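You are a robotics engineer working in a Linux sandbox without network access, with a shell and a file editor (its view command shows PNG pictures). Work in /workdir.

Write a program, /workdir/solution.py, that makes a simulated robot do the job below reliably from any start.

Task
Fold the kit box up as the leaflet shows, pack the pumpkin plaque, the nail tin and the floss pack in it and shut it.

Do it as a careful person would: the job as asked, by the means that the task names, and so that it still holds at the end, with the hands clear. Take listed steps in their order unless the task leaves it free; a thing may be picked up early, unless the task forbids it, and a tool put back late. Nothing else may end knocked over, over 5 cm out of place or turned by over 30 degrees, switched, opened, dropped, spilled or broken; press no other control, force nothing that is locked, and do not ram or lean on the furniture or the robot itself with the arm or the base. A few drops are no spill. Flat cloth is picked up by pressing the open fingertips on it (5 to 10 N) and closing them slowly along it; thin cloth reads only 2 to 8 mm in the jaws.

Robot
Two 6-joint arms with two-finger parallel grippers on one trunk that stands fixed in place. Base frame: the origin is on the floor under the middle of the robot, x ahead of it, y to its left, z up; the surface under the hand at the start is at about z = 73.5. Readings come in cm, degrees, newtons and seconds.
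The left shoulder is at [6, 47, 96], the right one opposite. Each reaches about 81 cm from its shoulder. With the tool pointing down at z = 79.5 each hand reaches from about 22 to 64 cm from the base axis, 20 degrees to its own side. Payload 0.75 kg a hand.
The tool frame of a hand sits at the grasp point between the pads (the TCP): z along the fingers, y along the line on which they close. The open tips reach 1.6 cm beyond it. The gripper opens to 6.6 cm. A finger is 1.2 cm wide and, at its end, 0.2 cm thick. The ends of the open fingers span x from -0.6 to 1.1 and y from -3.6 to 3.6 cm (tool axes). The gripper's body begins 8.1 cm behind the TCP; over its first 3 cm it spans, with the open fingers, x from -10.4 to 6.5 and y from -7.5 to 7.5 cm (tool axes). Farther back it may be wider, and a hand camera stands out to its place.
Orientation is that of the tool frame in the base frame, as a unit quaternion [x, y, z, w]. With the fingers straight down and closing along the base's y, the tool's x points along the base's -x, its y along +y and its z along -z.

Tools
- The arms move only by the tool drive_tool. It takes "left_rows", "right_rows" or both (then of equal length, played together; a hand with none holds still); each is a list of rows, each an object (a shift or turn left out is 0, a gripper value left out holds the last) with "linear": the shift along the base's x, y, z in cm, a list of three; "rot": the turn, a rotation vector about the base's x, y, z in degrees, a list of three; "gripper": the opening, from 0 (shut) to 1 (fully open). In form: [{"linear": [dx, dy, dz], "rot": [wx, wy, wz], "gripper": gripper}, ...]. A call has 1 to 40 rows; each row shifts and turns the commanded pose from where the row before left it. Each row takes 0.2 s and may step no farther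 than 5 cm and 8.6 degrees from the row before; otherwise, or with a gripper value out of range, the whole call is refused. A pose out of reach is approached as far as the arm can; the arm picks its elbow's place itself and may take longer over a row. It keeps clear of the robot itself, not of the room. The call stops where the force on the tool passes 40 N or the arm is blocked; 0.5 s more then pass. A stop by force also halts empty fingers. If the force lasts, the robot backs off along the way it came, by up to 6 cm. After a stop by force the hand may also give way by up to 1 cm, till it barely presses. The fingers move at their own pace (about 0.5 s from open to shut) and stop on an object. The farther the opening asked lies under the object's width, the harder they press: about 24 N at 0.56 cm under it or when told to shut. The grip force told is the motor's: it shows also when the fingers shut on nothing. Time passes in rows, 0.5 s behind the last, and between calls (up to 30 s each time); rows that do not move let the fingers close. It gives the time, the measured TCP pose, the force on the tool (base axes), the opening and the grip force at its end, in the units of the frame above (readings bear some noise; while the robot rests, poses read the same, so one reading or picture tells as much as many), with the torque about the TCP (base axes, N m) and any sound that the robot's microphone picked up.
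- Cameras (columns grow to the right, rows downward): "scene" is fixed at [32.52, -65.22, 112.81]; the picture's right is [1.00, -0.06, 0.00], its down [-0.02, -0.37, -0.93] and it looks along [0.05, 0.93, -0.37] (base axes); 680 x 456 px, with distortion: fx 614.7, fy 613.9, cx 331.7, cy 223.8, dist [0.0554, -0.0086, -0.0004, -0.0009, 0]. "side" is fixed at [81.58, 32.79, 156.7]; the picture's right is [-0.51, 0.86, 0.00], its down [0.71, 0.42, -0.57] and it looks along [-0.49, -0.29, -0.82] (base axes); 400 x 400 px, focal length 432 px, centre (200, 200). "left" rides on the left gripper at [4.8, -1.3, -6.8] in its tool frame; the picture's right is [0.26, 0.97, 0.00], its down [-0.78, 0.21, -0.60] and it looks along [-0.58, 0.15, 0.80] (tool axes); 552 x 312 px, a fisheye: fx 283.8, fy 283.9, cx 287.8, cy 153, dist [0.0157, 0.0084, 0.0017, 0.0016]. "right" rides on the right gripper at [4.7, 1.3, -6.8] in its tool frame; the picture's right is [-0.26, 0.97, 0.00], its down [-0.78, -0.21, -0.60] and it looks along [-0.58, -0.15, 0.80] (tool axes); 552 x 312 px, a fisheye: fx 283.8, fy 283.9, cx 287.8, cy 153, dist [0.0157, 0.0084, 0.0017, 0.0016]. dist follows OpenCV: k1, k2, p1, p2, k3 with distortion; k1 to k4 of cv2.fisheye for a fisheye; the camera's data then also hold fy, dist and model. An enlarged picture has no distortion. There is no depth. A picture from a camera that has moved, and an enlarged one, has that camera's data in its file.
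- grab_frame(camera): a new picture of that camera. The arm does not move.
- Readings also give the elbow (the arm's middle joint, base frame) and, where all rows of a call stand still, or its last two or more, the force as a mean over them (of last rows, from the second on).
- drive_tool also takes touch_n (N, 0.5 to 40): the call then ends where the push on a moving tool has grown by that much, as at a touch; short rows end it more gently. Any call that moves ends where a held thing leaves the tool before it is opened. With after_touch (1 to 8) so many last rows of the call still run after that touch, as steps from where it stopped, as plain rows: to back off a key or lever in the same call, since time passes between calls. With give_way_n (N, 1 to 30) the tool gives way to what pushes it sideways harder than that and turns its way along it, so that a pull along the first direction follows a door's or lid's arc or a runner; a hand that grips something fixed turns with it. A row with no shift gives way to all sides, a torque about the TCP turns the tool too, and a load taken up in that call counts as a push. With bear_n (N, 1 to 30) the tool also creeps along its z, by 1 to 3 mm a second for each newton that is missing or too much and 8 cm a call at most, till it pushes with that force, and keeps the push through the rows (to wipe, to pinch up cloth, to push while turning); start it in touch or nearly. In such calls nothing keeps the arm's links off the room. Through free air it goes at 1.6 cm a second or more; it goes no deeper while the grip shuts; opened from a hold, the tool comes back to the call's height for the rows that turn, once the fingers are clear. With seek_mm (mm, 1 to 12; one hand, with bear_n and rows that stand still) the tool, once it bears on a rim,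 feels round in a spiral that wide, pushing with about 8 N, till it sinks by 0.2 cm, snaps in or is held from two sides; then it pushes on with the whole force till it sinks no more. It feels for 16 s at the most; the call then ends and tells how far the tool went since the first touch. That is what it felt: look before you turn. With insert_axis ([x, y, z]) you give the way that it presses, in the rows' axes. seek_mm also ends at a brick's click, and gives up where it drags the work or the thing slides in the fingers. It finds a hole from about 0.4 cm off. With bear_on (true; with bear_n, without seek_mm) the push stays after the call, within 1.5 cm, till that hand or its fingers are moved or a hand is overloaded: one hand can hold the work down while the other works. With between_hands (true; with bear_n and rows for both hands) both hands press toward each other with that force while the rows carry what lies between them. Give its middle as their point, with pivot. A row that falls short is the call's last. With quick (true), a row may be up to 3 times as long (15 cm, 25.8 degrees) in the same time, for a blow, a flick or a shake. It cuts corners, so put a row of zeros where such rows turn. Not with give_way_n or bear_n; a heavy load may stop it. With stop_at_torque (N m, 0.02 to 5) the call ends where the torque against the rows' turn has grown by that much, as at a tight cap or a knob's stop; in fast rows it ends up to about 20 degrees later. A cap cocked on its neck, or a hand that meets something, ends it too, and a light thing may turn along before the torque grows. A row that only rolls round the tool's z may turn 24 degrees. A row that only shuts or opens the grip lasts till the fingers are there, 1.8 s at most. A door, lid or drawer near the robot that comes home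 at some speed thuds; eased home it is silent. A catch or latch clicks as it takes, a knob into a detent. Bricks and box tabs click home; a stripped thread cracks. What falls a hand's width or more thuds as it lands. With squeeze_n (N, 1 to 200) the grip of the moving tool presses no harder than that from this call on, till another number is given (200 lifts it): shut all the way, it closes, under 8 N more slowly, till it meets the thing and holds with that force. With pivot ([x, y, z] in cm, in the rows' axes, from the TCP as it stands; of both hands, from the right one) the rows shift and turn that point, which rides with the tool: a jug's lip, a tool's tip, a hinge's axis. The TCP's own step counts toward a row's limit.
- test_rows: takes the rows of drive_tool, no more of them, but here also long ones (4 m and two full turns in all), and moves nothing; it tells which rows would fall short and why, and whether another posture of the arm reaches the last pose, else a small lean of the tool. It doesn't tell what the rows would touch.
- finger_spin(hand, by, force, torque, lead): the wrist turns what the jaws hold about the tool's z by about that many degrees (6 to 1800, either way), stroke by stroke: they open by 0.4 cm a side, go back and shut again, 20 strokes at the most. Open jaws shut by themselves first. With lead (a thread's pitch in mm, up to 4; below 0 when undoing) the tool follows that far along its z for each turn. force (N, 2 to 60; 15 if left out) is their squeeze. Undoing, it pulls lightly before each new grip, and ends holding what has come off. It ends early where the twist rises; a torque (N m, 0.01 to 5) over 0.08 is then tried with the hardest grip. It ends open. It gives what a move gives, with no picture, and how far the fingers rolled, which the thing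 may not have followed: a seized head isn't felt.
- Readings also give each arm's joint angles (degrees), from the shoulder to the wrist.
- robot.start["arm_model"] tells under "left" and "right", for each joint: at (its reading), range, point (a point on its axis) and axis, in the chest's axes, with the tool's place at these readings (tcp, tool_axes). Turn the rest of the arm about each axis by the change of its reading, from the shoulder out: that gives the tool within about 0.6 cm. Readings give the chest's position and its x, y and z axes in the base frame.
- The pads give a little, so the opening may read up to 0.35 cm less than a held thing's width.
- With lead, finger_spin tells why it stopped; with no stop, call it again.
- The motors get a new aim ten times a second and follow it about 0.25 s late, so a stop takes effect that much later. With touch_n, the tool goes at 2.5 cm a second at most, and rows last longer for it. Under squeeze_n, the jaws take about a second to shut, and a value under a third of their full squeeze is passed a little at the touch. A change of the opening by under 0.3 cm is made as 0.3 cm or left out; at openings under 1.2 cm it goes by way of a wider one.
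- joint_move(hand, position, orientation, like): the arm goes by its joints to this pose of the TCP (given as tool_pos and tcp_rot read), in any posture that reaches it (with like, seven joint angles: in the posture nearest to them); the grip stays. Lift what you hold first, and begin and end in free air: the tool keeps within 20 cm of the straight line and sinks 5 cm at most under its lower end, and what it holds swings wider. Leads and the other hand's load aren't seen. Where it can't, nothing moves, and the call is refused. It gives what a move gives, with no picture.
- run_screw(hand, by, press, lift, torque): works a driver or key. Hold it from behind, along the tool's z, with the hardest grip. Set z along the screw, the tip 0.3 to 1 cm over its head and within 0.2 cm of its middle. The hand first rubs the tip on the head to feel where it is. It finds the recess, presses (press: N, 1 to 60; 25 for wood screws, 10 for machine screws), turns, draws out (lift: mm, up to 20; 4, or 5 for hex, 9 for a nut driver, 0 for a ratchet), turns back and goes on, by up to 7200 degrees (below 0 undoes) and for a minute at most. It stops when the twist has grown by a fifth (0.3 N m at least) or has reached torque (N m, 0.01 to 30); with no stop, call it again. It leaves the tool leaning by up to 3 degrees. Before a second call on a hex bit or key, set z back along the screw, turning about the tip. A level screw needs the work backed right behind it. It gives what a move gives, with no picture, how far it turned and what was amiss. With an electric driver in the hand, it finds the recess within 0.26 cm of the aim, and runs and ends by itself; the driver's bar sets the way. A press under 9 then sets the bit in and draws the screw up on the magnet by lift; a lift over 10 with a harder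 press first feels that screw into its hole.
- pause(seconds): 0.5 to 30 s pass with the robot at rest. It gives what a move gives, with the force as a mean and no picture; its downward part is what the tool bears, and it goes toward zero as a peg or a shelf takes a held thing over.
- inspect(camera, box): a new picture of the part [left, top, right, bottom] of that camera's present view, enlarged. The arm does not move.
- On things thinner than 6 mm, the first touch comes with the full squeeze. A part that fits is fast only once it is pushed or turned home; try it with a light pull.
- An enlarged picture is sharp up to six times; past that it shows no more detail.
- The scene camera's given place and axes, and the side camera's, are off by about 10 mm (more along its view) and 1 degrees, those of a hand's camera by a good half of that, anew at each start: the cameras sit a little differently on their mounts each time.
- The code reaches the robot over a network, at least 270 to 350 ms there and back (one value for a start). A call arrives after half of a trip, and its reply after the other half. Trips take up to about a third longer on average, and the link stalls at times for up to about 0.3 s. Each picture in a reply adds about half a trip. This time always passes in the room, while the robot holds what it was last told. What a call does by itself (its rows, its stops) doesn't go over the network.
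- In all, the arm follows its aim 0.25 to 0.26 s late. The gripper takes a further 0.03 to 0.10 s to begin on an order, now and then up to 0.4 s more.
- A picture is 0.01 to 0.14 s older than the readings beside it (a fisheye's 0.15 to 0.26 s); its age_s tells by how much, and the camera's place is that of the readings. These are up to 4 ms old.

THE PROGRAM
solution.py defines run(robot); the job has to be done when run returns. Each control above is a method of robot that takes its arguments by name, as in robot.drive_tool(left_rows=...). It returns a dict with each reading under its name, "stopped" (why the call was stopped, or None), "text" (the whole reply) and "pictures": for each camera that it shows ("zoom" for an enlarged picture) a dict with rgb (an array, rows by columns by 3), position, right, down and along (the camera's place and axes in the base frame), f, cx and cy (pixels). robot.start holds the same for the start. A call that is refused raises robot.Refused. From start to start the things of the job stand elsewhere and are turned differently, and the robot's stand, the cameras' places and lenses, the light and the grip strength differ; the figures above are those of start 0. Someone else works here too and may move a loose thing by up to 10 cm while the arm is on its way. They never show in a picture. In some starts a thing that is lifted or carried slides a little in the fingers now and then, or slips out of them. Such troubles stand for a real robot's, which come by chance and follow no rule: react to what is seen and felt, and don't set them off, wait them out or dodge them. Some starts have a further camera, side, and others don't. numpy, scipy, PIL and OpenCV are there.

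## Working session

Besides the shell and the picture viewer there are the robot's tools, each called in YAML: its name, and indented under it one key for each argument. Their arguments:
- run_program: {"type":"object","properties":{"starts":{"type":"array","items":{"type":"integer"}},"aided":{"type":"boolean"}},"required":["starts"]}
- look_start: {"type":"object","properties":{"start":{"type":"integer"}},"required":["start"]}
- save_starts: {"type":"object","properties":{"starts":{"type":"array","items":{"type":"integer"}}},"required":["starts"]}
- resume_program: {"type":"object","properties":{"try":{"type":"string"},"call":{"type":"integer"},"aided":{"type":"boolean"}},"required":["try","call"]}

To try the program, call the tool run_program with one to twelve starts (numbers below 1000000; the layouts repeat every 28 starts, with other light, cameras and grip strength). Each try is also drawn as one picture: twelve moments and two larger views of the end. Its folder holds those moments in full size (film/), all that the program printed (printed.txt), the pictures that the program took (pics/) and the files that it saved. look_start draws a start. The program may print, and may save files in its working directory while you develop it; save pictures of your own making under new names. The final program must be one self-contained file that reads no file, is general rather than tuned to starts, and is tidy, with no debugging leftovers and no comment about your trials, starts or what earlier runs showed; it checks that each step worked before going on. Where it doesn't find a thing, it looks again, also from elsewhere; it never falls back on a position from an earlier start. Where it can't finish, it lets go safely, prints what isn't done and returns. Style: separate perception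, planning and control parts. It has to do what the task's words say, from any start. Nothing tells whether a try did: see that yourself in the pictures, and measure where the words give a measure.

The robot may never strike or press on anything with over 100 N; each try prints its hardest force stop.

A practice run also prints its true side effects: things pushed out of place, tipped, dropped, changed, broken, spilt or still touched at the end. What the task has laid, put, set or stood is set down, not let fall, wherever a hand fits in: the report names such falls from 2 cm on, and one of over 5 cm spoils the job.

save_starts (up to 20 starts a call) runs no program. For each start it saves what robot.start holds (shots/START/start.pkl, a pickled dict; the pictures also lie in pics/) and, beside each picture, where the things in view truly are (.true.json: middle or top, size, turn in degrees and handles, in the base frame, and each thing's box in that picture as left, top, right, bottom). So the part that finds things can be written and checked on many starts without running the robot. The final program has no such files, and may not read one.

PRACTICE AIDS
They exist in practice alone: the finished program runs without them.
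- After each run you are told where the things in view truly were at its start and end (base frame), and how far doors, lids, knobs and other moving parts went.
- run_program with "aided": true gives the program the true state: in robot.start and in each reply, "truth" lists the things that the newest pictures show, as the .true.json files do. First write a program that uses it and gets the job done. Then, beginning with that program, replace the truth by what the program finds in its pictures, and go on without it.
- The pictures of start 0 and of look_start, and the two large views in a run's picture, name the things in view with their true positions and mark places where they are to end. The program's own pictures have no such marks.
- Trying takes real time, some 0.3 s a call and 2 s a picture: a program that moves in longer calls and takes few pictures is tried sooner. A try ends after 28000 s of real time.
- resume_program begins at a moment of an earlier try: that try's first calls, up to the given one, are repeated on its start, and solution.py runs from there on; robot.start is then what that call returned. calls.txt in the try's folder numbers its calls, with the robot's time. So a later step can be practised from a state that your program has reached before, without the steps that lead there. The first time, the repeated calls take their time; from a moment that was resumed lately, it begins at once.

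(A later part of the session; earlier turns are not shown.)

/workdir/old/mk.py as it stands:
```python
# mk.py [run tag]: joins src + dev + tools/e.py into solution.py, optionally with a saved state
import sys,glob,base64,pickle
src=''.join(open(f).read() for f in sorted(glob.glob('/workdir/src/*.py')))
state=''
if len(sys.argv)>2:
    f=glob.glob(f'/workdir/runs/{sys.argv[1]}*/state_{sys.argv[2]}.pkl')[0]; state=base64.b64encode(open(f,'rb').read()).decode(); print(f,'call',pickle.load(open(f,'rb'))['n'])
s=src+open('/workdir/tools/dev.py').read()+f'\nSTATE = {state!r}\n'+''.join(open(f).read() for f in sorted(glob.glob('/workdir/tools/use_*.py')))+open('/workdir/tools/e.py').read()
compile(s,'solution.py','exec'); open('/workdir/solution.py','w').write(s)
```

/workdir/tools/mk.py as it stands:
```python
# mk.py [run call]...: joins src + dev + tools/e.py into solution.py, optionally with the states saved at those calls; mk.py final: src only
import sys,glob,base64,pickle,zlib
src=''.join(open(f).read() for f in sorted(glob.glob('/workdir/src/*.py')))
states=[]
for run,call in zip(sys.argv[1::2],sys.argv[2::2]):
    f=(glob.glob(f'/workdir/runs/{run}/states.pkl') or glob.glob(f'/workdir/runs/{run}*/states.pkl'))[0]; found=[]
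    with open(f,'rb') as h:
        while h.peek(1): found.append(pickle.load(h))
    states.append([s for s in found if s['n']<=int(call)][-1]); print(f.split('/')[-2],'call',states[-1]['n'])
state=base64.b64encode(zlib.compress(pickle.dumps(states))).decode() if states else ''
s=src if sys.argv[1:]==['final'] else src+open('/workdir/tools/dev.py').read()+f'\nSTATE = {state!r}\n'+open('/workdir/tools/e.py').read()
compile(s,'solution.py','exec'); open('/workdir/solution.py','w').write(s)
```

```bash
cd /workdir && cat src/g_plan.py src/i_crew.py
```

```text
# ---------------------------------------------------------------- routes, viewpoints and places
# What a place of the box must allow: for each need (a side and strokes) one of its strokes, and so much room from
# the items' middles.
Demands = namedtuple('Demands', 'needs berth', defaults=(0,))
# A stroke (base frame) that moves the box, the poses by which the box goes, and the fitness of the last one.
Move = namedtuple('Move', 'stroke way fitness')


def lowest_point(poses):
    balls = hand_balls(OPEN)
    return (apply(poses[..., None, :, :], balls[:, :3])[..., 2] - balls[:, 3]).min(-1)


def bulk_of(boxes):
    """The block that the open box fills."""
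    return boxes @ frame(origin=(0, 11.9, 5.4)), np.array([8.0, 19.9, 5.4])


def cheapest_ways(start, toll):
    """On a grid with a toll for each cell: the cost of getting to each cell, and a function that gives the way."""
    moves = grid(*[(-1, 0, 1)] * 3)
    lengths, cost = norm(moves, axis=-1), np.full(toll.shape, 1e6)
    cost[start] = 0
    for _ in range(sum(toll.shape)):
        cost = np.minimum(cost, ndimage.grey_erosion(cost, structure=-lengths, mode='constant', cval=1e6) + toll)

    def way_to(goal):
        way = [goal]
        while way[-1] != start:
            around = np.clip(way[-1] + moves.reshape(-1, 3).astype(int), 0, np.array(toll.shape) - 1)
            total = cost[tuple(around.T)] + np.where(np.all(around == way[-1], 1), np.inf, lengths.ravel())
            way.append(tuple(around[total.argmin()]))
        return way[::-1]

    return cost, way_to


class Planner:
    """Plans for the arms as they stand, among the room's obstacles and the items on the table."""
    PLACES = (24, 50, 1.5), (0, 36, 2), (-40, 85, 8)
    TOLLS = (-3, 0, 0.5, 1, 1.5), (900, 70, 14, 2, 0)
    SPOTS = np.array([spot for spot in itertools.product(range(24, 59, 2), range(-12, 31, 2), range(0, 360, 30))
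                      if sum(spot[:2]) > 24])
    ATTITUDES = np.array([downward(yaw) @ turn(Y, pitch) @ turn(X, roll)
                          for yaw in range(0, 360, 30) for pitch in (0, 20, 38) for roll in (-20, 0, 20)])

    def __init__(self, arms):
        self.arms, self.room, self.items = arms, Room(), {}

    def blocks(self, besides=None):
        return [(pose, item.half) for item, pose in self.items.items() if item is not besides]

    def distance(self, points, blocks=None):
        blocks = self.blocks() if blocks is None else blocks
        return np.min([self.room.distance(points)] + [block_distance(*block, points) for block in blocks], 0)

    def margin(self, side, poses, opening=OPEN, least_bend=20, blocks=None):
        """The least room that an arm has to spare on the way through these poses (the last axis of poses)."""
        q, balls = self.arms[side].calibration.readings(poses), hand_balls(opening)
        clearance = self.distance(apply(poses[..., None, :, :], balls[:, :3]), blocks) - balls[:, 3]
        wraps = np.any(np.abs(np.diff(q, axis=-2)) > 180, (-1, -2))
        return np.minimum(leeway(side, q, least_bend), clearance.min(-1)).min(-1) - 20 * wraps

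    def route(self, side, goal, floor):
        """Poses by which the hand rises over the floor's height, swings over by its joints and comes down."""
        calibration, routes = self.arms[side].calibration, []
        ends = calibration.readings(np.array([self.arms[side].aim(), goal]))

        def raised(q, height, by_shoulder):
            poses = calibration.hand(q)
            rise = np.maximum(height - lowest_point(poses), 0)[:, None]
            if by_shoulder:
                return q - np.degrees(rise / norm((poses[:, :3, 3] - shoulder(side))[:, :2], axis=1)[:, None]) * np.eye(6)[1]
            q = calibration.readings(shifted(poses, rise * Z))
            return q + np.maximum(25 - q[:, 2:3], 0) * (0, -0.5, 1, 0, -0.5, 0)

        for height, by_shoulder in itertools.product(np.linspace(floor, max(floor, TABLE + TALLEST + 2), 4), (False, True)):
            slopes = [raised(ends, level, by_shoulder) for level in (height - 12, height - 8, height - 4)]
            across = raised(np.linspace(*raised(ends, height, by_shoulder), 11), height, by_shoulder)
            q = np.vstack([[pair[0] for pair in slopes], across, [pair[1] for pair in slopes[::-1]], ends[1:]])
            way = calibration.hand(q[np.r_[np.abs(np.diff(q, axis=0)).max(1) > 0.1, True]])
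            room = self.margin(side, way[1:-1], least_bend=0) if len(way) > 2 else 1
            routes.append((min(room, 0.5) - 0.005 * height - 0.1 * by_shoulder, [*way[:-1], goal]))
        return max(routes, key=lambda route: route[0])[1]

    # ------------------------------------------------------------ where to look from
    def viewpoint(self, side, target, axes, distance):
        """The hand's poses with these axes from which its camera sees the target so far away, clear of the fingers."""
        ahead = apply(self.arms[side].calibration.lens, distance * unit(np.array([0, -0.15, 1])))
        return frame(axes, target - axes @ ahead)

    def nearest_clear(self, side, pose):
        """This pose, drawn toward the free air in front of the shoulder as far as is needed."""
        free = np.array([31, -30 * SIGN[side], TABLE + TALLEST + 3])
        poses = shifted(pose, np.linspace(0, 1, 30)[:, None] * (free - pose[:3, 3]))
        return poses[np.minimum(self.margin(side, poses[:, None], least_bend=10), 1).argmax()]

    def outlook(self, side, target, distance, floor, taken, doubt):
        """A pose to look at the target from, apart from the views taken; doubt rates a view that might be had."""
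        arm = self.arms[side]
        poses = np.vstack([self.viewpoint(side, target, self.ATTITUDES, distance + more) for more in (0, 7)])
        cameras = poses @ arm.calibration.lens
        lacks = [0.5 - self.margin(side, poses[:, None], least_bend=12), floor - lowest_point(poses)]
        lacks += [1 - norm((cameras - view.camera)[:, :3, 3], axis=1) / 14 for view in taken]
        cost = 30 * np.maximum(lacks, 0).sum(0) + np.abs(arm.calibration.readings(poses) - arm.q).max(1) / 150
        cost[len(self.ATTITUDES):] += 1
        return poses[min(np.argsort(cost)[:45], key=lambda n: cost[n] + doubt(arm.view.seen_from(cameras[n])))]

    # ------------------------------------------------------------ where to have the box
    def margins(self, side, strokes, boxes):
        boxes = boxes[..., None, :, :]
        return np.array([np.minimum(self.margin(side, boxes @ stroke.poses(), stroke.opening),
                                    self.distance(apply(boxes, stroke.sweep)).min(-1, initial=9) + 0.4) for stroke in strokes])

    def best(self, side, strokes, box):
        return strokes[self.margins(side, strokes, box).argmax()]

    def clearance(self, boxes, angles):
        """The room round the box at these poses."""
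        return self.distance(apply(boxes[..., None, :, :], border_points(angles)[::5])).min(-1)

    def fitness(self, boxes, demands):
        """The least margin with which the demands are met at these poses of the box."""
        margins = [self.margins(side, strokes, boxes).max(0) for side, strokes in demands.needs]
        if demands.berth:
            margins += [block_distance(*bulk_of(boxes), pose[:3, 3]) - demands.berth + 2 for pose in self.items.values()]
        return np.min(margins, 0)

    def moving(self, box, angles, demands, wishes):
        """The move by which the left hand takes the box to a fit place.

        The box is led by a standing panel, a side rather than a wing, or else slid without turning.
        """
        grips = [(hauling, face_grasp(name, angles, flip, tilt), 1.5 * (name in WINGS)) for name in SIDES + WINGS
                 if 48 < angles[name] < 110 for flip in FLIPS for tilt in (0, -25, 25)]
        grips += [(sliding, frame(downward(yaw), (0, 1.5, FLOOR)), 1) for yaw in (0, 90, 180, 270)]
        places = grid(*[now + step * np.arange(min((low - now) // step, 0), max((high - now) // step, 0) + 1)
                        for now, (low, high, step) in zip(place_of(box), self.PLACES)])
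        boxes, plans = lying(places, BOX_LEVEL), []
        start = np.unravel_index(norm(places - place_of(box), axis=-1).argmin(), places.shape[:3])
        fitness, tight = self.fitness(boxes, demands), np.interp(self.clearance(boxes, angles), *self.TOLLS)
        worth = np.minimum(fitness, 2.2) + 0.1 * np.minimum(fitness, 6) + 0.5 * np.clip(self.fitness(boxes, wishes), -3, 2)
        for kind, grip, dislike in grips:
            short = np.interp(self.margin('left', (boxes @ grip)[..., None, :, :]), (-5, 0, 0.7), (1000, 28, 0))
            turning = (kind is sliding) * np.abs(places[..., 2] - places[start][2])
            cost, way_to = cheapest_ways(start, tight + short + 100 * turning)
            merit = worth - 0.03 * cost - 0.07 * short[start] - 0.5 * grip[2, 2] - 0.02 * norm(grip[:2, 3]) - dislike
            goal = np.unravel_index(merit.argmax(), merit.shape)
            plans.append((merit[goal], kind, grip, way_to(goal)))
        _, kind, grip, way = max(plans, key=lambda plan: plan[0])
        poses = boxes[tuple(np.transpose(way))]
        return Move(kind(list(poses @ grip)), poses, fitness[way[-1]])

    def without_items(self):
        planner = copy.copy(self)
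        planner.items = {}
        return planner

    def claimed(self, move, angles, demands):
        """Points (x, y) that the box passes in this move, and that the hands come down near after it."""
        points, balls = [apply(move.way[:, None], border_points(angles)[::5]).reshape(-1, 3)], hand_balls(OPEN)
        for side, strokes in demands.needs:
            centres = apply((move.way[-1] @ self.best(side, strokes, move.way[-1]).poses())[:, None], balls[:, :3])
            points.append(centres[centres[..., 2] - balls[:, 3] < ITEM_TOP + 1])
        return KDTree(np.vstack(points)[:, :2])

    # ------------------------------------------------------------ how to get an item to its slot
    def grasp_margin(self, side, grasp, poses, blocks):
        hands = np.stack([shifted(poses, ABOVE * Z), poses], -3) @ grasp.pose
        return np.minimum(self.margin(side, hands, grasp.width + 1.2, blocks=blocks), 2.5)

    def deliveries(self, item, poses, box, blocks):
        """The hauls that would take the item from these poses straight to its slot."""
        return [Haul(np.minimum(self.grasp_margin(side, grasp, poses, blocks), self.grasp_margin(side, grasp, goal, [])),
                     side, grasp, goal)
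                for side in SIGN for grasp in grasps(item, (0, 180), [0]) for goal in box @ item.slot @ frame(turn(Z, [0, 180]))]

    def relay(self, item, box, claimed=None):
        """The haul to a spot on the table from which the item can be packed, or that is clear of the claimed points."""
        source, spots, around = self.items[item], lying(self.SPOTS, ITEM_TOP), self.blocks(item) + [bulk_of(box)]
        if claimed is None:
            worth = np.max([haul.margin for haul in self.deliveries(item, spots, box, around)], 0)
        else:
            worth = claimed.query(self.SPOTS[:, :2])[0] - ITEM_RADIUS
        worth = np.minimum(worth, self.distance(apply(spots[:, None], item.top - Z), around).min(1) - 1)
        worth = np.minimum(worth, 2.5) - 0.01 * norm((spots - source)[:, :3, 3], axis=1)
        takes = [(self.grasp_margin(side, grasp, source, around) - 0.02 * heading(np.abs(grasp.pose[:2, 2]).sum(), 1)
                  - 0.3 * (grasp.width > 2 * item.half[1] + 0.1), side, grasp)
                 for side in SIGN for grasp in grasps(item, item.grips, (0, -15, 15, -28, 28, -40, 40))]
        relays = []
        for margin, side, grasp in sorted(takes, key=lambda take: -take[0])[:6]:
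            margins = np.minimum(worth, self.grasp_margin(side, grasp, spots, around))
            relays.append(Haul(min(margin, margins.max()), side, grasp, spots[margins.argmax()]))
        return max(relays, key=lambda haul: haul.margin)

    def haul(self, item, box):
        """The item's next move: into its slot if a hand can do that, else to a spot from which one can."""
        inside = room_inside(item, inv(box) @ self.items[item]) > -2
        blocks = self.blocks(item) + [bulk_of(box)] * (not inside)
        direct = max(self.deliveries(item, self.items[item], box, blocks), key=lambda haul: haul.margin)
        return direct if direct.margin > 0.2 or inside else max(direct, self.relay(item, box), key=lambda haul: haul.margin)


# ---------------------------------------------------------------- strokes carried out
def land(arm, stroke):
    arm.move(*stroke.entry, rest=1, squeeze=200)
    arm.trim()
    first = stroke.work[0]
    arm.bear(first._replace(push=0 * Z), first._replace(push=first.push / 2), speed=0.6)


def catch_edge(arm, crease, lean, press):
    """Rock the hand till its outer finger just touches the table, and take the flat card's edge with it."""
    def rock(by, tries, opening, force, done, rest=0):
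        for n in range(1, tries + 1):
            arm.bear(crease.step(lean + n * by, opening, None, force), rest=rest)
            if done(arm.torque_about(crease.step(0, arm.opening()).at) @ crease.frame[:3, 1]):
                break
        return lean + n * by

    lean = rock(-0.6, 10, OPEN, 0.7 * press, lambda load: load > 0.4, rest=1) + 0.5
    lean = rock(0.3, 4, OPEN, press, lambda load: load < 0.2)
    arm.bear(crease.step(lean, 6.3, 5.2, press), rest=5, squeeze=4)
    lean = rock(-0.4, 6, 6.3, press, lambda load: load > 0.5) + 2.5
    arm.bear(crease.step(lean, 6.3, None, press), spin=1)
    arm.bear(crease.step(lean, 6.3, None, press), rest=3, squeeze=12)


def roll_up(arm, stroke):
    crease, press = stroke.tool, norm(stroke.work[0].push)
    if stroke.kind == 'scoop':
        catch_edge(arm, crease, -1.2, press)
    else:
        arm.bear(stroke.work[0])
        arm.bear(crease.step(0, 6.0, 5.2, press), rest=4, squeeze=12)
    for lean in (5, 14, 24, 35, 46) if stroke.kind == 'scoop' else (14, 30, 46):
        arm.bear(crease.step(lean, arm.opening(), arm.opening() - 0.7, press), spin=2.5)
    arm.move(*crease.unwinding(46, arm.opening()))


def press_through(arm, stroke):
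    pace = {'speed': 1.0, 'spin': 4.0} if stroke.kind == 'slide' else {}
    arm.bear(stroke.work[0])
    for n in range(1, len(stroke.work), 7):
        arm.bear(*stroke.work[n:n + 7], rest=1, **pace)
    arm.move(*stroke.back)


def lead(arm, stroke):
    arm.trim()
    arm.move(*stroke.entry, rest=1, speed=1.5)
    arm.move(stroke.work[0], rest=4, squeeze=15)
    if arm.opening() > 1:
        raise Trouble('the card was not grasped by its faces')
    arm.move(*stroke.work, rest=1, speed=1.5, spin=4.5)
    arm.move(*stroke.back)


class Crew:
    """Both arms. floor is the height over which a hand is clear of the box."""

    def __init__(self, link, arms, planner):
        self.link, self.arms, self.planner = link, arms, planner
        self.floor, self.parked = TABLE + 7.5, set()

    def travel(self, side, pose, opening=OPEN, beside=False, **options):
        """Take a hand to a pose; the other one gets out of the way first unless it is to work beside it."""
        if not beside:
            self.park(*set(SIGN) - {side})
        self.parked.discard(side)
        self.arms[side].follow(self.planner.route(side, pose, self.floor), opening, **options)

    def park(self, side):
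        if side not in self.parked:
            self.travel(side, frame(downward(), (27, -42 * SIGN[side], TABLE + TALLEST + 2)), beside=True)
            self.parked.add(side)

    def enter(self, side, stroke, base, beside=False):
        self.travel(side, base @ stroke.entry[0].pose, stroke.opening, beside)
        self.arms[side].base = base
        return self.arms[side]

    def withdraw(self):
        """After a mishap: let go, back out along the fingers and find the arms' bearings again."""
        for side in set(SIGN) - self.parked:
            arm = self.arms[side]
            arm.base = np.eye(4)
            for way in (-arm.pose()[:3, 2], Z, Z):
                try:
                    arm.restart(arm.told_pose())
                    arm.move(Step(shifted(arm.aim(), 0.2 * way), OPEN if arm.opening() > 0.15 else None), rest=3)
                    arm.move(Step(shifted(arm.aim(), np.clip(self.floor - lowest_point(arm.aim()), 1, 9) * way)), rest=1)
                    arm.resync()
                    break
                except Trouble:
                    continue

    def perform(self, stroke, base):
        """A stroke of the left hand alone."""
        arm = self.enter('left', stroke, base)
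        if stroke.kind == 'lead':
            return lead(arm, stroke)
        land(arm, stroke)
        (press_through if stroke.tool is None else roll_up)(arm, stroke)

    def begin_front(self, stroke, boxes):
        """The left hand pins the box while the right one does this stroke's work."""
        pin = pinning()
        left = self.enter('left', pin, boxes['left'])
        land(left, pin)
        left.bear(*pin.work)
        right = self.enter('right', stroke, boxes['right'], beside=True)
        right.move(*stroke.entry, rest=1, squeeze=200)
        right.trim()
        right.move(*stroke.work, speed=0.8, rest=1)
        return left, right

    def crease_front(self, creasing, boxes):
        left, right = self.begin_front(creasing, boxes)
        right.move(*creasing.back)
        left.move(*pinning().back, *pinning().entry[:1])

    def lock_front(self, raising, boxes):
        """Gives whether the tabs were heard to click."""
        clicks, pushing = self.link.clicks, pushing_inner_wall()
        left, right = self.begin_front(raising, boxes)
        left.move(*pinning().back, *pushing.entry, rest=1)
        left.trim()
        holds = [(5.8, 18)] * 3 + [(5.7, 18), (5.6, 18), (5.5, 20), (5.4, 25), (5.35, 28), (5.3, 28)]
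        for step, hold in zip(pushing.work, holds):
            left.move(step, speed=0.6, rest=1)
            if self.link.clicks > clicks or left.lag(step)[1] > 2:
                break
            right.bear(on_ridge(raising.tool, *hold), rest=2)
        left.move(*pushing.back[:2])
        if self.link.clicks > clicks:
            right.bear(on_ridge(raising.tool, 5.3, 26, 3), rest=2)
        left.move(*pushing.back[2:])
        right.move(*raising.back)
        return self.link.clicks > clicks

    def hold_ridge(self, guiding, boxes):
        right = self.enter('right', guiding, boxes['right'])
        right.trim()
        right.move(*guiding.work, speed=0.8, rest=1, squeeze=200)
        return right

    def lift_lid(self, lifting, guiding, boxes):
        right = self.hold_ridge(guiding, boxes)
        left = self.enter('left', lifting, boxes['left'], beside=True)
        self.floor = TABLE + 24
        lead(left, lifting)
        right.move(*guiding.back)

    def shut_lid(self, lowering, guiding, boxes):
        right = self.hold_ridge(guiding, boxes)
        self.floor = TABLE + 24
        left = self.enter('left', lowering, boxes['left'], beside=True)
        left.move(*lowering.entry, rest=1, squeeze=200)
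        left.trim()
        left.move(*lowering.tool.before, speed=1.0, rest=1)
        right.move(*guiding.tool.before[:4], speed=1.0, rest=1)
        right.move(*guiding.tool.before[4:], speed=0.6, rest=1)
        self.link.drive({left: lowering.tool.lowering, right: guiding.tool.lowering})
        right.move(*guiding.tool.after[:3], speed=1.0)
        left.move(*lowering.tool.after, speed=0.6, rest=1)
        right.move(*guiding.tool.after[3:], speed=0.6, rest=2)
        left.move(*lowering.back)
        right.move(*guiding.back)

    def carry(self, haul, source):
        """Take an item from its pose to the haul's goal; gives whether it got there. One found on its edge is laid flat."""
        arm, width = self.arms[haul.side], haul.grasp.width
        source, goal = source @ haul.grasp.pose, haul.goal @ haul.grasp.pose

        def holds():
            return arm.opening() > width - 1.3

        def lower(pose, opening=None):
            arm.move(Step(shifted(pose, 2.2 * Z), opening), rest=1, speed=1.5)
            arm.trim()
            arm.move(Step(pose), speed=0.5, rest=1, touch_n=14)

        def set_down(pose):
            arm.follow(self.planner.route(haul.side, shifted(pose, 6.3 * Z), TABLE + 6.7), None, carrying=True)
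            if not holds():
                raise Trouble('the item slipped out')
            lower(pose)
            arm.move(Step(pose, arm.opening() + 0.9), rest=3)
            arm.move(Step(shifted(pose, ABOVE * Z)), speed=1.5)

        self.travel(haul.side, shifted(source, ABOVE * Z))
        lower(source, min(width + 1.8, OPEN))
        arm.move(Step(source, 0), rest=5, squeeze=10)
        if abs(arm.opening() - ITEM_HEIGHT) < 0.4:
            stroke = self.planner.without_items().best(haul.side, [toppling(source, way) for way in FLIPS], np.eye(4))
            return arm.move(*stroke.entry, *stroke.work, *stroke.back, speed=0.6, spin=3)
        if not holds():
            raise Trouble('the item was not grasped')
        try:
            set_down(goal)
        except Trouble:
            if holds() and lowest_point(arm.pose()) > TABLE + 1.8:
                set_down(source)
            raise
        return True
```

```bash
cd /workdir && python3 tools/mk.py && rm -rf old/src_092 && cp -r src old/src_092 && wc solution.py
```

```text
  2284  14424 119625 solution.py
```

run_program:
  starts: [24,25,26,27,0,3,6,13,15,18,20,8]
  aided: true

```text
start 24: the program ran to its end; ended at 1986 s after 716 calls; force stops 1, the hardest at 42 N; side effects: none; picture: runs/092_start24/film.png
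truly, at the start (base frame, cm): kit box middle [29.8, 25.3, 73.6], turned -17.0 degrees; pumpkin plaque middle [49.3, 1.9, 74.3], turned 44.0 degrees; kit box inside top [29.8, 25.5, 73.8], turned -17.0 degrees; nail tin middle [27.5, -3.2, 74.3], turned -4.0 degrees; floss pack middle [38.8, -0.3, 74.3], turned 10.0 degrees; kit box back wall middle [32.8, 35.2, 73.6], turned to -0.0 degrees (shut 90.0, open 0.0); string pin middle [34.8, -8.6, 75.9], turned -90.0 degrees; string pin middle [38.8, -8.6, 75.9], turned -90.0 degrees; string pin middle [30.8, -8.6, 75.9], turned -90.0 degrees; string pin middle [34.8, -13.4, 75.9], turned -90.0 degrees; string pin middle [42.8, -8.6, 75.9], turned -90.0 degrees; string pin middle [26.8, -8.6, 75.9], turned -90.0 degrees; string pin middle [38.8, -13.4, 75.9], turned -90.0 degrees; string pin middle [30.8, -13.4, 75.9], turned -90.0 degrees; kit box right back ear middle [42.6, 32.1, 73.6], turned to 0.0 degrees (shut 90.0, open 0.0); kit box lid middle [35.6, 44.6, 73.6], turned to 0.0 degrees (shut 90.0, open 0.0)
truly, at the end (base frame, cm): kit box middle [38.0, 21.3, 73.7], turned 6.0 degrees; pumpkin plaque middle [49.3, 1.9, 74.3], turned 44.0 degrees; kit box inside top [38.0, 21.4, 73.8], turned 6.0 degrees; nail tin middle [27.5, -3.2, 74.3], turned -4.0 degrees; floss pack middle [38.8, -0.3, 74.3], turned 10.0 degrees; stem cutout middle [30.5, -46.4, 74.1], turned -20.0 degrees; kit box left lid wing middle [26.6, 40.6, 73.7], turned to 0.2 degrees (shut 90.0, open 0.0); kit box left back ear middle [32.0, 28.8, 76.6], turned to 73.6 degrees (shut 90.0, open 0.0); kit box lid middle [35.8, 41.3, 73.6], turned to 0.0 degrees (shut 90.0, open 0.0); kit box lid flap middle [34.7, 50.5, 73.7], turned to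 0.0 degrees (shut 90.0, open 0.0); leaf cutout middle [40.8, -47.0, 74.1], turned 70.0 degrees; string-art panel middle [36.8, -29.0, 74.9], turned -90.0 degrees; kit box right back ear middle [42.2, 29.8, 76.6], turned to 76.0 degrees (shut 90.0, open 0.0); kit box back wall middle [36.9, 31.5, 73.7], turned to -0.0 degrees (shut 90.0, open 0.0); kit box right lid wing middle [44.9, 42.6, 73.7], turned to 0.1 degrees (shut 90.0, open 0.0); kit box left side middle [30.1, 20.4, 76.3], turned to 83.2 degrees (shut 90.0, open 0.0)
truly, parts that move: kit box back wall turns from 90 (shut) to 0 (open) degrees: -0 at the start, -1.4 to 0.3 on the way, -0 at the end; kit box right back ear turns from 90 (shut) to 0 (open) degrees: 0 at the start, -17.6 to 141.3 on the way, 76 at the end; kit box lid turns from 90 (shut) to 0 (open) degrees: 0 at the start, -0.4 to 0.2 on the way, 0 at the end; kit box left back ear turns from 90 (shut) to 0 (open) degrees: 0 at the start, -17.4 to 137.8 on the way, 73.6 at the end; kit box right side turns from 90 (shut) to 0 (open) degrees: -0 at the start, -0 to 145.3 on the way, 83.5 at the end; kit box right lid wing turns from 90 (shut) to 0 (open) degrees: 0 at the start, 0 to 0.1 on the way, 0.1 at the end; kit box left side turns from 90 (shut) to 0 (open) degrees: -0 at the start, -0 to 145 on the way, 83.2 at the end; kit box left lid wing turns from 90 (shut) to 0 (open) degrees: 0 at the start, 0 to 0.2 on the way, 0.2 at the end

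start 25: the program ran to its end; ended at 2586 s after 914 calls; force stops 1, the hardest at 44 N; side effects: none; picture: runs/092_start25/film.png
truly, at the start (base frame, cm): kit box middle [31.5, 17.2, 73.6], turned 37.0 degrees; pumpkin plaque middle [53.1, -8.2, 74.3], turned -55.0 degrees; kit box inside top [31.4, 17.3, 73.8], turned 37.0 degrees; nail tin middle [24.7, -4.1, 74.3], turned -6.0 degrees; floss pack middle [38.7, -7.4, 74.3], turned 163.0 degrees; kit box right side middle [39.8, 23.3, 73.6], turned to -0.0 degrees (shut 90.0, open 0.0); kit box right front ear middle [45.9, 15.1, 73.6], turned to -0.0 degrees (shut 90.0, open 0.0); kit box front wall middle [37.6, 8.9, 73.6], turned to -0.0 degrees (shut 90.0, open 0.0); kit box right back ear middle [33.7, 31.6, 73.6], turned to 0.0 degrees (shut 90.0, open 0.0); kit box wall top middle [39.4, 6.5, 73.6], turned to -0.0 degrees (shut 90.0, open 0.0); kit box back wall middle [25.3, 25.5, 73.6], turned to -0.0 degrees (shut 90.0, open 0.0); kit box inner wall middle [41.2, 4.1, 73.6], turned to -0.0 degrees (shut 90.0, open 0.0); kit box left side middle [23.2, 11.1, 73.6], turned to -0.0 degrees (shut 90.0, open 0.0); leaflet middle [62.3, 22.0, 86.8], turned -81.0 degrees; string pin middle [26.8, -18.6, 75.9], turned -90.0 degrees; string pin middle [30.8, -18.6, 75.9], turned -90.0 degrees
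truly, at the end (base frame, cm): kit box middle [40.1, 14.3, 73.6], turned -3.0 degrees; pumpkin plaque middle [40.3, 17.3, 74.6], turned 89.0 degrees; kit box inside top [40.1, 14.4, 73.8], turned -3.0 degrees; nail tin middle [37.5, 11.5, 74.6], turned 86.0 degrees; floss pack middle [42.4, 11.3, 74.6], turned -93.0 degrees; string-art panel middle [36.8, -39.0, 74.9], turned -90.0 degrees; stem cutout middle [30.5, -56.4, 74.1], turned -20.0 degrees; string pin middle [26.8, -23.4, 75.9], turned -90.0 degrees; string pin middle [30.8, -23.4, 75.9], turned -90.0 degrees; string pin middle [34.8, -23.4, 75.9], turned -90.0 degrees; kit box left back ear middle [35.8, 21.9, 76.3], turned to 89.5 degrees (shut 90.0, open 0.0); string pin middle [38.8, -23.4, 75.9], turned -90.0 degrees; string pin middle [26.8, -18.6, 75.9], turned -90.0 degrees; leaf cutout middle [40.8, -57.0, 74.1], turned 70.0 degrees; kit box back wall middle [40.5, 22.0, 76.3], turned to 87.8 degrees (shut 90.0, open 0.0); string pin middle [30.8, -18.6, 75.9], turned -90.0 degrees
truly, parts that move: kit box right side turns from 90 (shut) to 0 (open) degrees: -0 at the start, -0 to 146.7 on the way, 89.7 at the end; kit box right front ear turns from 90 (shut) to 0 (open) degrees: -0 at the start, -21.5 to 167.8 on the way, 89.6 at the end; kit box front wall turns from 90 (shut) to 0 (open) degrees: -0 at the start, -0.1 to 90.6 on the way, 89.5 at the end; kit box right back ear turns from 90 (shut) to 0 (open) degrees: 0 at the start, -21.7 to 172 on the way, 89.5 at the end; kit box wall top turns from 90 (shut) to 0 (open) degrees: -0 at the start, -0.4 to 93.9 on the way, 92.6 at the end; kit box back wall turns from 90 (shut) to 0 (open) degrees: -0 at the start, -1.8 to 90.6 on the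 way, 87.8 at the end; kit box inner wall turns from 90 (shut) to 0 (open) degrees: -0 at the start, -0.3 to 137 on the way, 86.9 at the end; kit box left side turns from 90 (shut) to 0 (open) degrees: -0 at the start, -0 to 146.1 on the way, 89.7 at the end

start 26: the program ran to its end; ended at 2657 s after 958 calls; force stops 0; side effects: none; picture: runs/092_start26/film.png
truly, at the start (base frame, cm): kit box middle [35.7, 16.8, 73.6], turned -7.0 degrees; pumpkin plaque middle [45.2, -12.2, 74.3], turned 6.0 degrees; kit box inside top [35.7, 16.9, 73.8], turned -7.0 degrees; nail tin middle [20.5, -5.3, 74.3], turned -18.0 degrees; floss pack middle [34.7, -11.0, 74.3], turned 12.0 degrees; string pin middle [30.8, -18.6, 75.9], turned -90.0 degrees; string pin middle [34.8, -18.6, 75.9], turned -90.0 degrees; string pin middle [26.8, -18.6, 75.9], turned -90.0 degrees; kit box front wall middle [34.4, 6.5, 73.6], turned to -0.0 degrees (shut 90.0, open 0.0); string pin middle [30.8, -23.4, 75.9], turned -90.0 degrees; string pin middle [38.8, -18.6, 75.9], turned -90.0 degrees; string pin middle [34.8, -23.4, 75.9], turned -90.0 degrees; kit box wall top middle [34.1, 3.5, 73.6], turned to -0.0 degrees (shut 90.0, open 0.0); string pin middle [26.8, -23.4, 75.9], turned -90.0 degrees; kit box left side middle [25.5, 18.0, 73.6], turned to -0.0 degrees (shut 90.0, open 0.0); kit box left front ear middle [24.2, 7.8, 73.6], turned to -0.0 degrees (shut 90.0, open 0.0)
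truly, at the end (base frame, cm): kit box middle [40.8, 13.6, 73.6], turned 1.0 degrees; pumpkin plaque middle [40.9, 16.9, 74.6], turned 88.0 degrees; kit box inside top [40.8, 13.8, 73.8], turned 1.0 degrees; nail tin middle [38.2, 10.6, 74.6], turned -89.0 degrees; floss pack middle [43.5, 10.9, 74.6], turned -88.0 degrees; string-art panel middle [36.8, -39.0, 74.9], turned -90.0 degrees; stem cutout middle [30.5, -56.4, 74.1], turned -20.0 degrees; string pin middle [26.8, -23.4, 75.9], turned -90.0 degrees; string pin middle [30.8, -23.4, 75.9], turned -90.0 degrees; string pin middle [34.8, -23.4, 75.9], turned -90.0 degrees; string pin middle [38.8, -23.4, 75.9], turned -90.0 degrees; leaf cutout middle [40.8, -57.0, 74.1], turned 70.0 degrees; kit box left back ear middle [35.9, 20.8, 76.3], turned to 89.5 degrees (shut 90.0, open 0.0); string pin middle [26.8, -18.6, 75.9], turned -90.0 degrees; string pin middle [30.8, -18.6, 75.9], turned -90.0 degrees; kit box back wall middle [40.6, 21.4, 76.3], turned to 87.6 degrees (shut 90.0, open 0.0)
truly, parts that move: kit box front wall turns from 90 (shut) to 0 (open) degrees: -0 at the start, -0.1 to 90.6 on the way, 89.5 at the end; kit box wall top turns from 90 (shut) to 0 (open) degrees: -0 at the start, -0 to 95 on the way, 94.3 at the end; kit box left side turns from 90 (shut) to 0 (open) degrees: -0 at the start, -0 to 147.9 on the way, 90 at the end; kit box left front ear turns from 90 (shut) to 0 (open) degrees: -0 at the start, -24.1 to 165.3 on the way, 89.6 at the end; kit box inner wall turns from 90 (shut) to 0 (open) degrees: -0 at the start, -0.2 to 138.2 on the way, 85.8 at the end; kit box right side turns from 90 (shut) to 0 (open) degrees: -0 at the start, -0 to 146.7 on the way, 89.8 at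 the end; kit box right front ear turns from 90 (shut) to 0 (open) degrees: -0 at the start, -22.1 to 162.8 on the way, 89.6 at the end; kit box back wall turns from 90 (shut) to 0 (open) degrees: -0 at the start, -2.2 to 90.6 on the way, 87.6 at the end

start 27: the program ran to its end; ended at 2809 s after 1016 calls; force stops 1, the hardest at 40 N; side effects: none; picture: runs/092_start27/film.png
truly, at the start (base frame, cm): kit box middle [37.8, 16.0, 73.6], turned 28.0 degrees; pumpkin plaque middle [49.9, -6.4, 74.3], turned -69.0 degrees; kit box inside top [37.7, 16.2, 73.8], turned 28.0 degrees; nail tin middle [29.3, -9.7, 74.3], turned -35.0 degrees; floss pack middle [38.8, -12.7, 74.3], turned 163.0 degrees; string pin middle [30.8, -18.6, 75.9], turned -90.0 degrees; string pin middle [34.8, -18.6, 75.9], turned -90.0 degrees; string pin middle [26.8, -18.6, 75.9], turned -90.0 degrees; string pin middle [38.8, -18.6, 75.9], turned -90.0 degrees; string pin middle [30.8, -23.4, 75.9], turned -90.0 degrees; string pin middle [34.8, -23.4, 75.9], turned -90.0 degrees; string pin middle [26.8, -23.4, 75.9], turned -90.0 degrees; string pin middle [38.8, -23.4, 75.9], turned -90.0 degrees; string pin middle [42.8, -18.6, 75.9], turned -90.0 degrees; pin holder middle [34.8, -21.0, 74.5], turned -90.0 degrees; string pin middle [42.8, -23.4, 75.9], turned -90.0 degrees
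truly, at the end (base frame, cm): kit box middle [39.8, 12.8, 73.6], turned 0.0 degrees; pumpkin plaque middle [39.7, 16.8, 74.6], turned 91.0 degrees; kit box inside top [39.8, 13.0, 73.8], turned 0.0 degrees; nail tin middle [37.2, 10.7, 74.6], turned 90.0 degrees; floss pack middle [42.6, 9.5, 74.6], turned 91.0 degrees; string-art panel middle [36.8, -39.0, 74.9], turned -90.0 degrees; string pin middle [26.8, -23.4, 75.9], turned -90.0 degrees; string pin middle [30.8, -23.4, 75.9], turned -90.0 degrees; stem cutout middle [30.5, -56.4, 74.1], turned -20.0 degrees; string pin middle [34.8, -23.4, 75.9], turned -90.0 degrees; string pin middle [38.8, -23.4, 75.9], turned -90.0 degrees; string pin middle [26.8, -18.6, 75.9], turned -90.0 degrees; leaf cutout middle [40.8, -57.0, 74.1], turned 70.0 degrees; string pin middle [30.8, -18.6, 75.9], turned -90.0 degrees; string pin middle [42.8, -23.4, 75.9], turned -90.0 degrees; kit box left back ear middle [35.1, 20.0, 76.3], turned to 90.8 degrees (shut 90.0, open 0.0)
truly, parts that move: kit box left side turns from 90 (shut) to 0 (open) degrees: -0 at the start, -0 to 145.6 on the way, 89.6 at the end; kit box left front ear turns from 90 (shut) to 0 (open) degrees: -0 at the start, -18.3 to 165.5 on the way, 89.6 at the end; kit box front wall turns from 90 (shut) to 0 (open) degrees: -0 at the start, -0.4 to 90.7 on the way, 89.5 at the end; kit box wall top turns from 90 (shut) to 0 (open) degrees: -0 at the start, -0 to 89.8 on the way, 88.6 at the end; kit box left back ear turns from 90 (shut) to 0 (open) degrees: 0 at the start, -18.4 to 172 on the way, 90.8 at the end; kit box back wall turns from 90 (shut) to 0 (open) degrees: -0 at the start, -1.5 to 90.6 on the way, 87.8 at the end; kit box inner wall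 turns from 90 (shut) to 0 (open) degrees: -0 at the start, -0.5 to 122 on the way, 90.6 at the end; kit box right side turns from 90 (shut) to 0 (open) degrees: -0 at the start, -0 to 145.7 on the way, 89.6 at the end

start 0: the program ran to its end; ended at 2590 s after 945 calls; force stops 0; side effects: none; picture: runs/092_start0/film.png
truly, at the start (base frame, cm): kit box middle [43.6, 11.3, 73.6], turned -8.0 degrees; pumpkin plaque middle [51.8, -13.0, 74.3], turned 15.0 degrees; kit box inside top [43.7, 11.5, 73.8], turned -8.0 degrees; nail tin middle [25.9, -10.8, 74.3], turned -17.0 degrees; floss pack middle [38.0, -11.8, 74.3], turned -117.0 degrees; string pin middle [38.8, -18.6, 75.9], turned -90.0 degrees; string pin middle [34.8, -18.6, 75.9], turned -90.0 degrees; string pin middle [42.8, -18.6, 75.9], turned -90.0 degrees; string pin middle [38.8, -23.4, 75.9], turned -90.0 degrees; string pin middle [30.8, -18.6, 75.9], turned -90.0 degrees; string pin middle [34.8, -23.4, 75.9], turned -90.0 degrees; string pin middle [42.8, -23.4, 75.9], turned -90.0 degrees; string pin middle [30.8, -23.4, 75.9], turned -90.0 degrees; string pin middle [26.8, -18.6, 75.9], turned -90.0 degrees; pin holder middle [34.8, -21.0, 74.5], turned -90.0 degrees; string pin middle [26.8, -23.4, 75.9], turned -90.0 degrees
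truly, at the end (base frame, cm): kit box middle [40.2, 12.3, 73.6], turned -3.0 degrees; pumpkin plaque middle [40.5, 15.8, 74.6], turned -93.0 degrees; kit box inside top [40.2, 12.4, 73.8], turned -3.0 degrees; nail tin middle [37.6, 10.1, 74.6], turned 85.0 degrees; floss pack middle [42.8, 9.2, 74.6], turned 87.0 degrees; string-art panel middle [36.8, -39.0, 74.9], turned -90.0 degrees; stem cutout middle [30.5, -56.4, 74.1], turned -20.0 degrees; string pin middle [26.8, -23.4, 75.9], turned -90.0 degrees; string pin middle [30.8, -23.4, 75.9], turned -90.0 degrees; string pin middle [34.8, -23.4, 75.9], turned -90.0 degrees; kit box left back ear middle [35.9, 19.9, 76.3], turned to 89.5 degrees (shut 90.0, open 0.0); string pin middle [38.8, -23.4, 75.9], turned -90.0 degrees; leaf cutout middle [40.8, -57.0, 74.1], turned 70.0 degrees; string pin middle [26.8, -18.6, 75.9], turned -90.0 degrees; string pin middle [30.8, -18.6, 75.9], turned -90.0 degrees; kit box back wall middle [40.6, 20.0, 76.3], turned to 88.0 degrees (shut 90.0, open 0.0)
truly, parts that move: kit box left side turns from 90 (shut) to 0 (open) degrees: -0 at the start, -0 to 146.1 on the way, 89.5 at the end; kit box left back ear turns from 90 (shut) to 0 (open) degrees: 0 at the start, -20.5 to 172 on the way, 89.5 at the end; kit box left front ear turns from 90 (shut) to 0 (open) degrees: -0 at the start, -20.3 to 164.4 on the way, 89.6 at the end; kit box back wall turns from 90 (shut) to 0 (open) degrees: -0 at the start, -1 to 90.6 on the way, 88 at the end; kit box front wall turns from 90 (shut) to 0 (open) degrees: -0 at the start, -0.8 to 90.9 on the way, 89.5 at the end; kit box wall top turns from 90 (shut) to 0 (open) degrees: -0 at the start, -0.3 to 91.9 on the way, 90.8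 at the end; kit box left lid wing turns from 90 (shut) to 0 (open) degrees: 0 at the start, 0 to 171.7 on the way, 97.5 at the end; kit box lid turns from 90 (shut) to 0 (open) degrees: 0 at the start, -0.5 to 93.6 on the way, 93.6 at the end

start 3: the program ran to its end; ended at 2585 s after 920 calls; force stops 0; side effects: none; picture: runs/092_start3/film.png
truly, at the start (base frame, cm): kit box middle [31.3, 12.6, 73.6], turned 9.0 degrees; pumpkin plaque middle [43.8, -8.7, 74.3], turned -58.0 degrees; kit box inside top [31.3, 12.8, 73.8], turned 9.0 degrees; nail tin middle [30.7, -12.1, 74.3], turned -27.0 degrees; floss pack middle [55.9, -3.7, 74.3], turned -104.0 degrees; kit box right side middle [41.5, 14.2, 73.6], turned to -0.0 degrees (shut 90.0, open 0.0); kit box right back ear middle [39.9, 24.4, 73.6], turned to 0.0 degrees (shut 90.0, open 0.0); kit box back wall middle [29.7, 22.8, 73.6], turned to -0.0 degrees (shut 90.0, open 0.0); kit box right front ear middle [43.1, 4.1, 73.6], turned to -0.0 degrees (shut 90.0, open 0.0); kit box right lid wing middle [37.2, 34.3, 73.6], turned to 0.0 degrees (shut 90.0, open 0.0); kit box front wall middle [32.9, 2.4, 73.6], turned to -0.0 degrees (shut 90.0, open 0.0); leaflet middle [61.4, 26.0, 86.8], turned -89.0 degrees; kit box lid middle [28.2, 32.5, 73.6], turned to 0.0 degrees (shut 90.0, open 0.0); string pin middle [30.8, -18.6, 75.9], turned -90.0 degrees; string pin middle [34.8, -18.6, 75.9], turned -90.0 degrees; kit box left side middle [21.1, 11.0, 73.6], turned to -0.0 degrees (shut 90.0, open 0.0)
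truly, at the end (base frame, cm): kit box middle [41.8, 12.5, 73.6], turned -4.0 degrees; pumpkin plaque middle [42.1, 16.3, 74.6], turned 90.0 degrees; kit box inside top [41.8, 12.7, 73.8], turned -4.0 degrees; nail tin middle [39.3, 10.0, 74.6], turned -94.0 degrees; floss pack middle [44.1, 9.7, 74.6], turned -94.0 degrees; string-art panel middle [36.8, -39.0, 74.9], turned -90.0 degrees; string pin middle [26.8, -23.4, 75.9], turned -90.0 degrees; string pin middle [30.8, -23.4, 75.9], turned -90.0 degrees; stem cutout middle [30.5, -56.4, 74.1], turned -20.0 degrees; string pin middle [34.8, -23.4, 75.9], turned -90.0 degrees; string pin middle [38.8, -23.4, 75.9], turned -90.0 degrees; leaf cutout middle [40.8, -57.0, 74.1], turned 70.0 degrees; string pin middle [26.8, -18.6, 75.9], turned -90.0 degrees; string pin middle [30.8, -18.6, 75.9], turned -90.0 degrees; string pin middle [42.8, -23.4, 75.9], turned -90.0 degrees; string pin middle [34.8, -18.6, 75.9], turned -90.0 degrees
truly, parts that move: kit box right side turns from 90 (shut) to 0 (open) degrees: -0 at the start, -0 to 142.4 on the way, 89.6 at the end; kit box right back ear turns from 90 (shut) to 0 (open) degrees: 0 at the start, -11.9 to 172 on the way, 89.5 at the end; kit box back wall turns from 90 (shut) to 0 (open) degrees: -0 at the start, -1.6 to 90.6 on the way, 87.7 at the end; kit box right front ear turns from 90 (shut) to 0 (open) degrees: -0 at the start, -11.7 to 164.7 on the way, 89.6 at the end; kit box right lid wing turns from 90 (shut) to 0 (open) degrees: 0 at the start, 0 to 172 on the way, 93.2 at the end; kit box front wall turns from 90 (shut) to 0 (open) degrees: -0 at the start, -0.1 to 91.1 on the way, 89.5 at the end; kit box lid turns from 90 (shut) to 0 (open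) degrees: 0 at the start, -0.5 to 94 on the way, 94 at the end; kit box left side turns from 90 (shut) to 0 (open) degrees: -0 at the start, -0 to 143.6 on the way, 89.6 at the end

start 6: the program ran to its end; ended at 2722 s after 974 calls; force stops 2, the hardest at 46 N; side effects: none; picture: runs/092_start6/film.png
truly, at the start (base frame, cm): kit box middle [34.5, 17.0, 73.6], turned 38.0 degrees; pumpkin plaque middle [57.9, 3.8, 74.3], turned 91.0 degrees; kit box inside top [34.4, 17.1, 73.8], turned 38.0 degrees; nail tin middle [43.9, -14.5, 74.3], turned 2.0 degrees; floss pack middle [48.7, -4.0, 74.3], turned 42.0 degrees; string pin middle [53.3, -15.4, 75.9], turned -45.0 degrees; kit box right side middle [42.6, 23.3, 73.6], turned to -0.0 degrees (shut 90.0, open 0.0); string pin middle [56.1, -12.6, 75.9], turned -45.0 degrees; kit box front wall middle [40.9, 8.8, 73.6], turned to -0.0 degrees (shut 90.0, open 0.0); kit box back wall middle [28.1, 25.1, 73.6], turned to -0.0 degrees (shut 90.0, open 0.0); string pin middle [56.7, -18.8, 75.9], turned -45.0 degrees; kit box right front ear middle [48.9, 15.3, 73.6], turned to -0.0 degrees (shut 90.0, open 0.0); string pin middle [59.0, -9.8, 75.9], turned -45.0 degrees; kit box right back ear middle [36.3, 31.4, 73.6], turned to 0.0 degrees (shut 90.0, open 0.0); kit box left front ear middle [32.7, 2.5, 73.6], turned to -0.0 degrees (shut 90.0, open 0.0); kit box wall top middle [42.7, 6.5, 73.6], turned to -0.0 degrees (shut 90.0, open 0.0)
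truly, at the end (base frame, cm): kit box middle [40.6, 9.7, 73.6], turned 9.0 degrees; pumpkin plaque middle [39.8, 11.3, 74.6], turned -81.0 degrees; kit box inside top [40.6, 9.9, 73.8], turned 9.0 degrees; nail tin middle [38.5, 5.5, 74.6], turned -85.0 degrees; floss pack middle [43.8, 7.7, 74.6], turned 96.0 degrees; kit box lid flap middle [38.8, 21.0, 89.7], turned to 71.9 degrees (shut 90.0, open 0.0); kit box lid middle [38.6, 22.7, 81.8], turned to 76.7 degrees (shut 90.0, open 0.0); kit box left lid wing middle [32.0, 19.7, 82.2], turned to 96.9 degrees (shut 90.0, open 0.0); kit box right lid wing middle [45.7, 21.9, 82.2], turned to 99.2 degrees (shut 90.0, open 0.0); leaflet middle [59.1, 40.5, 86.8], turned -59.0 degrees; kit box left back ear middle [34.8, 15.9, 76.3], turned to 95.4 degrees (shut 90.0, open 0.0); kit box back wall middle [39.0, 19.9, 74.2], turned to 11.0 degrees (shut 90.0, open 0.0); kit box right back ear middle [44.3, 17.4, 76.3], turned to 97.2 degrees (shut 90.0, open 0.0); kit box left side middle [33.1, 8.5, 76.3], turned to 89.4 degrees (shut 90.0, open 0.0)
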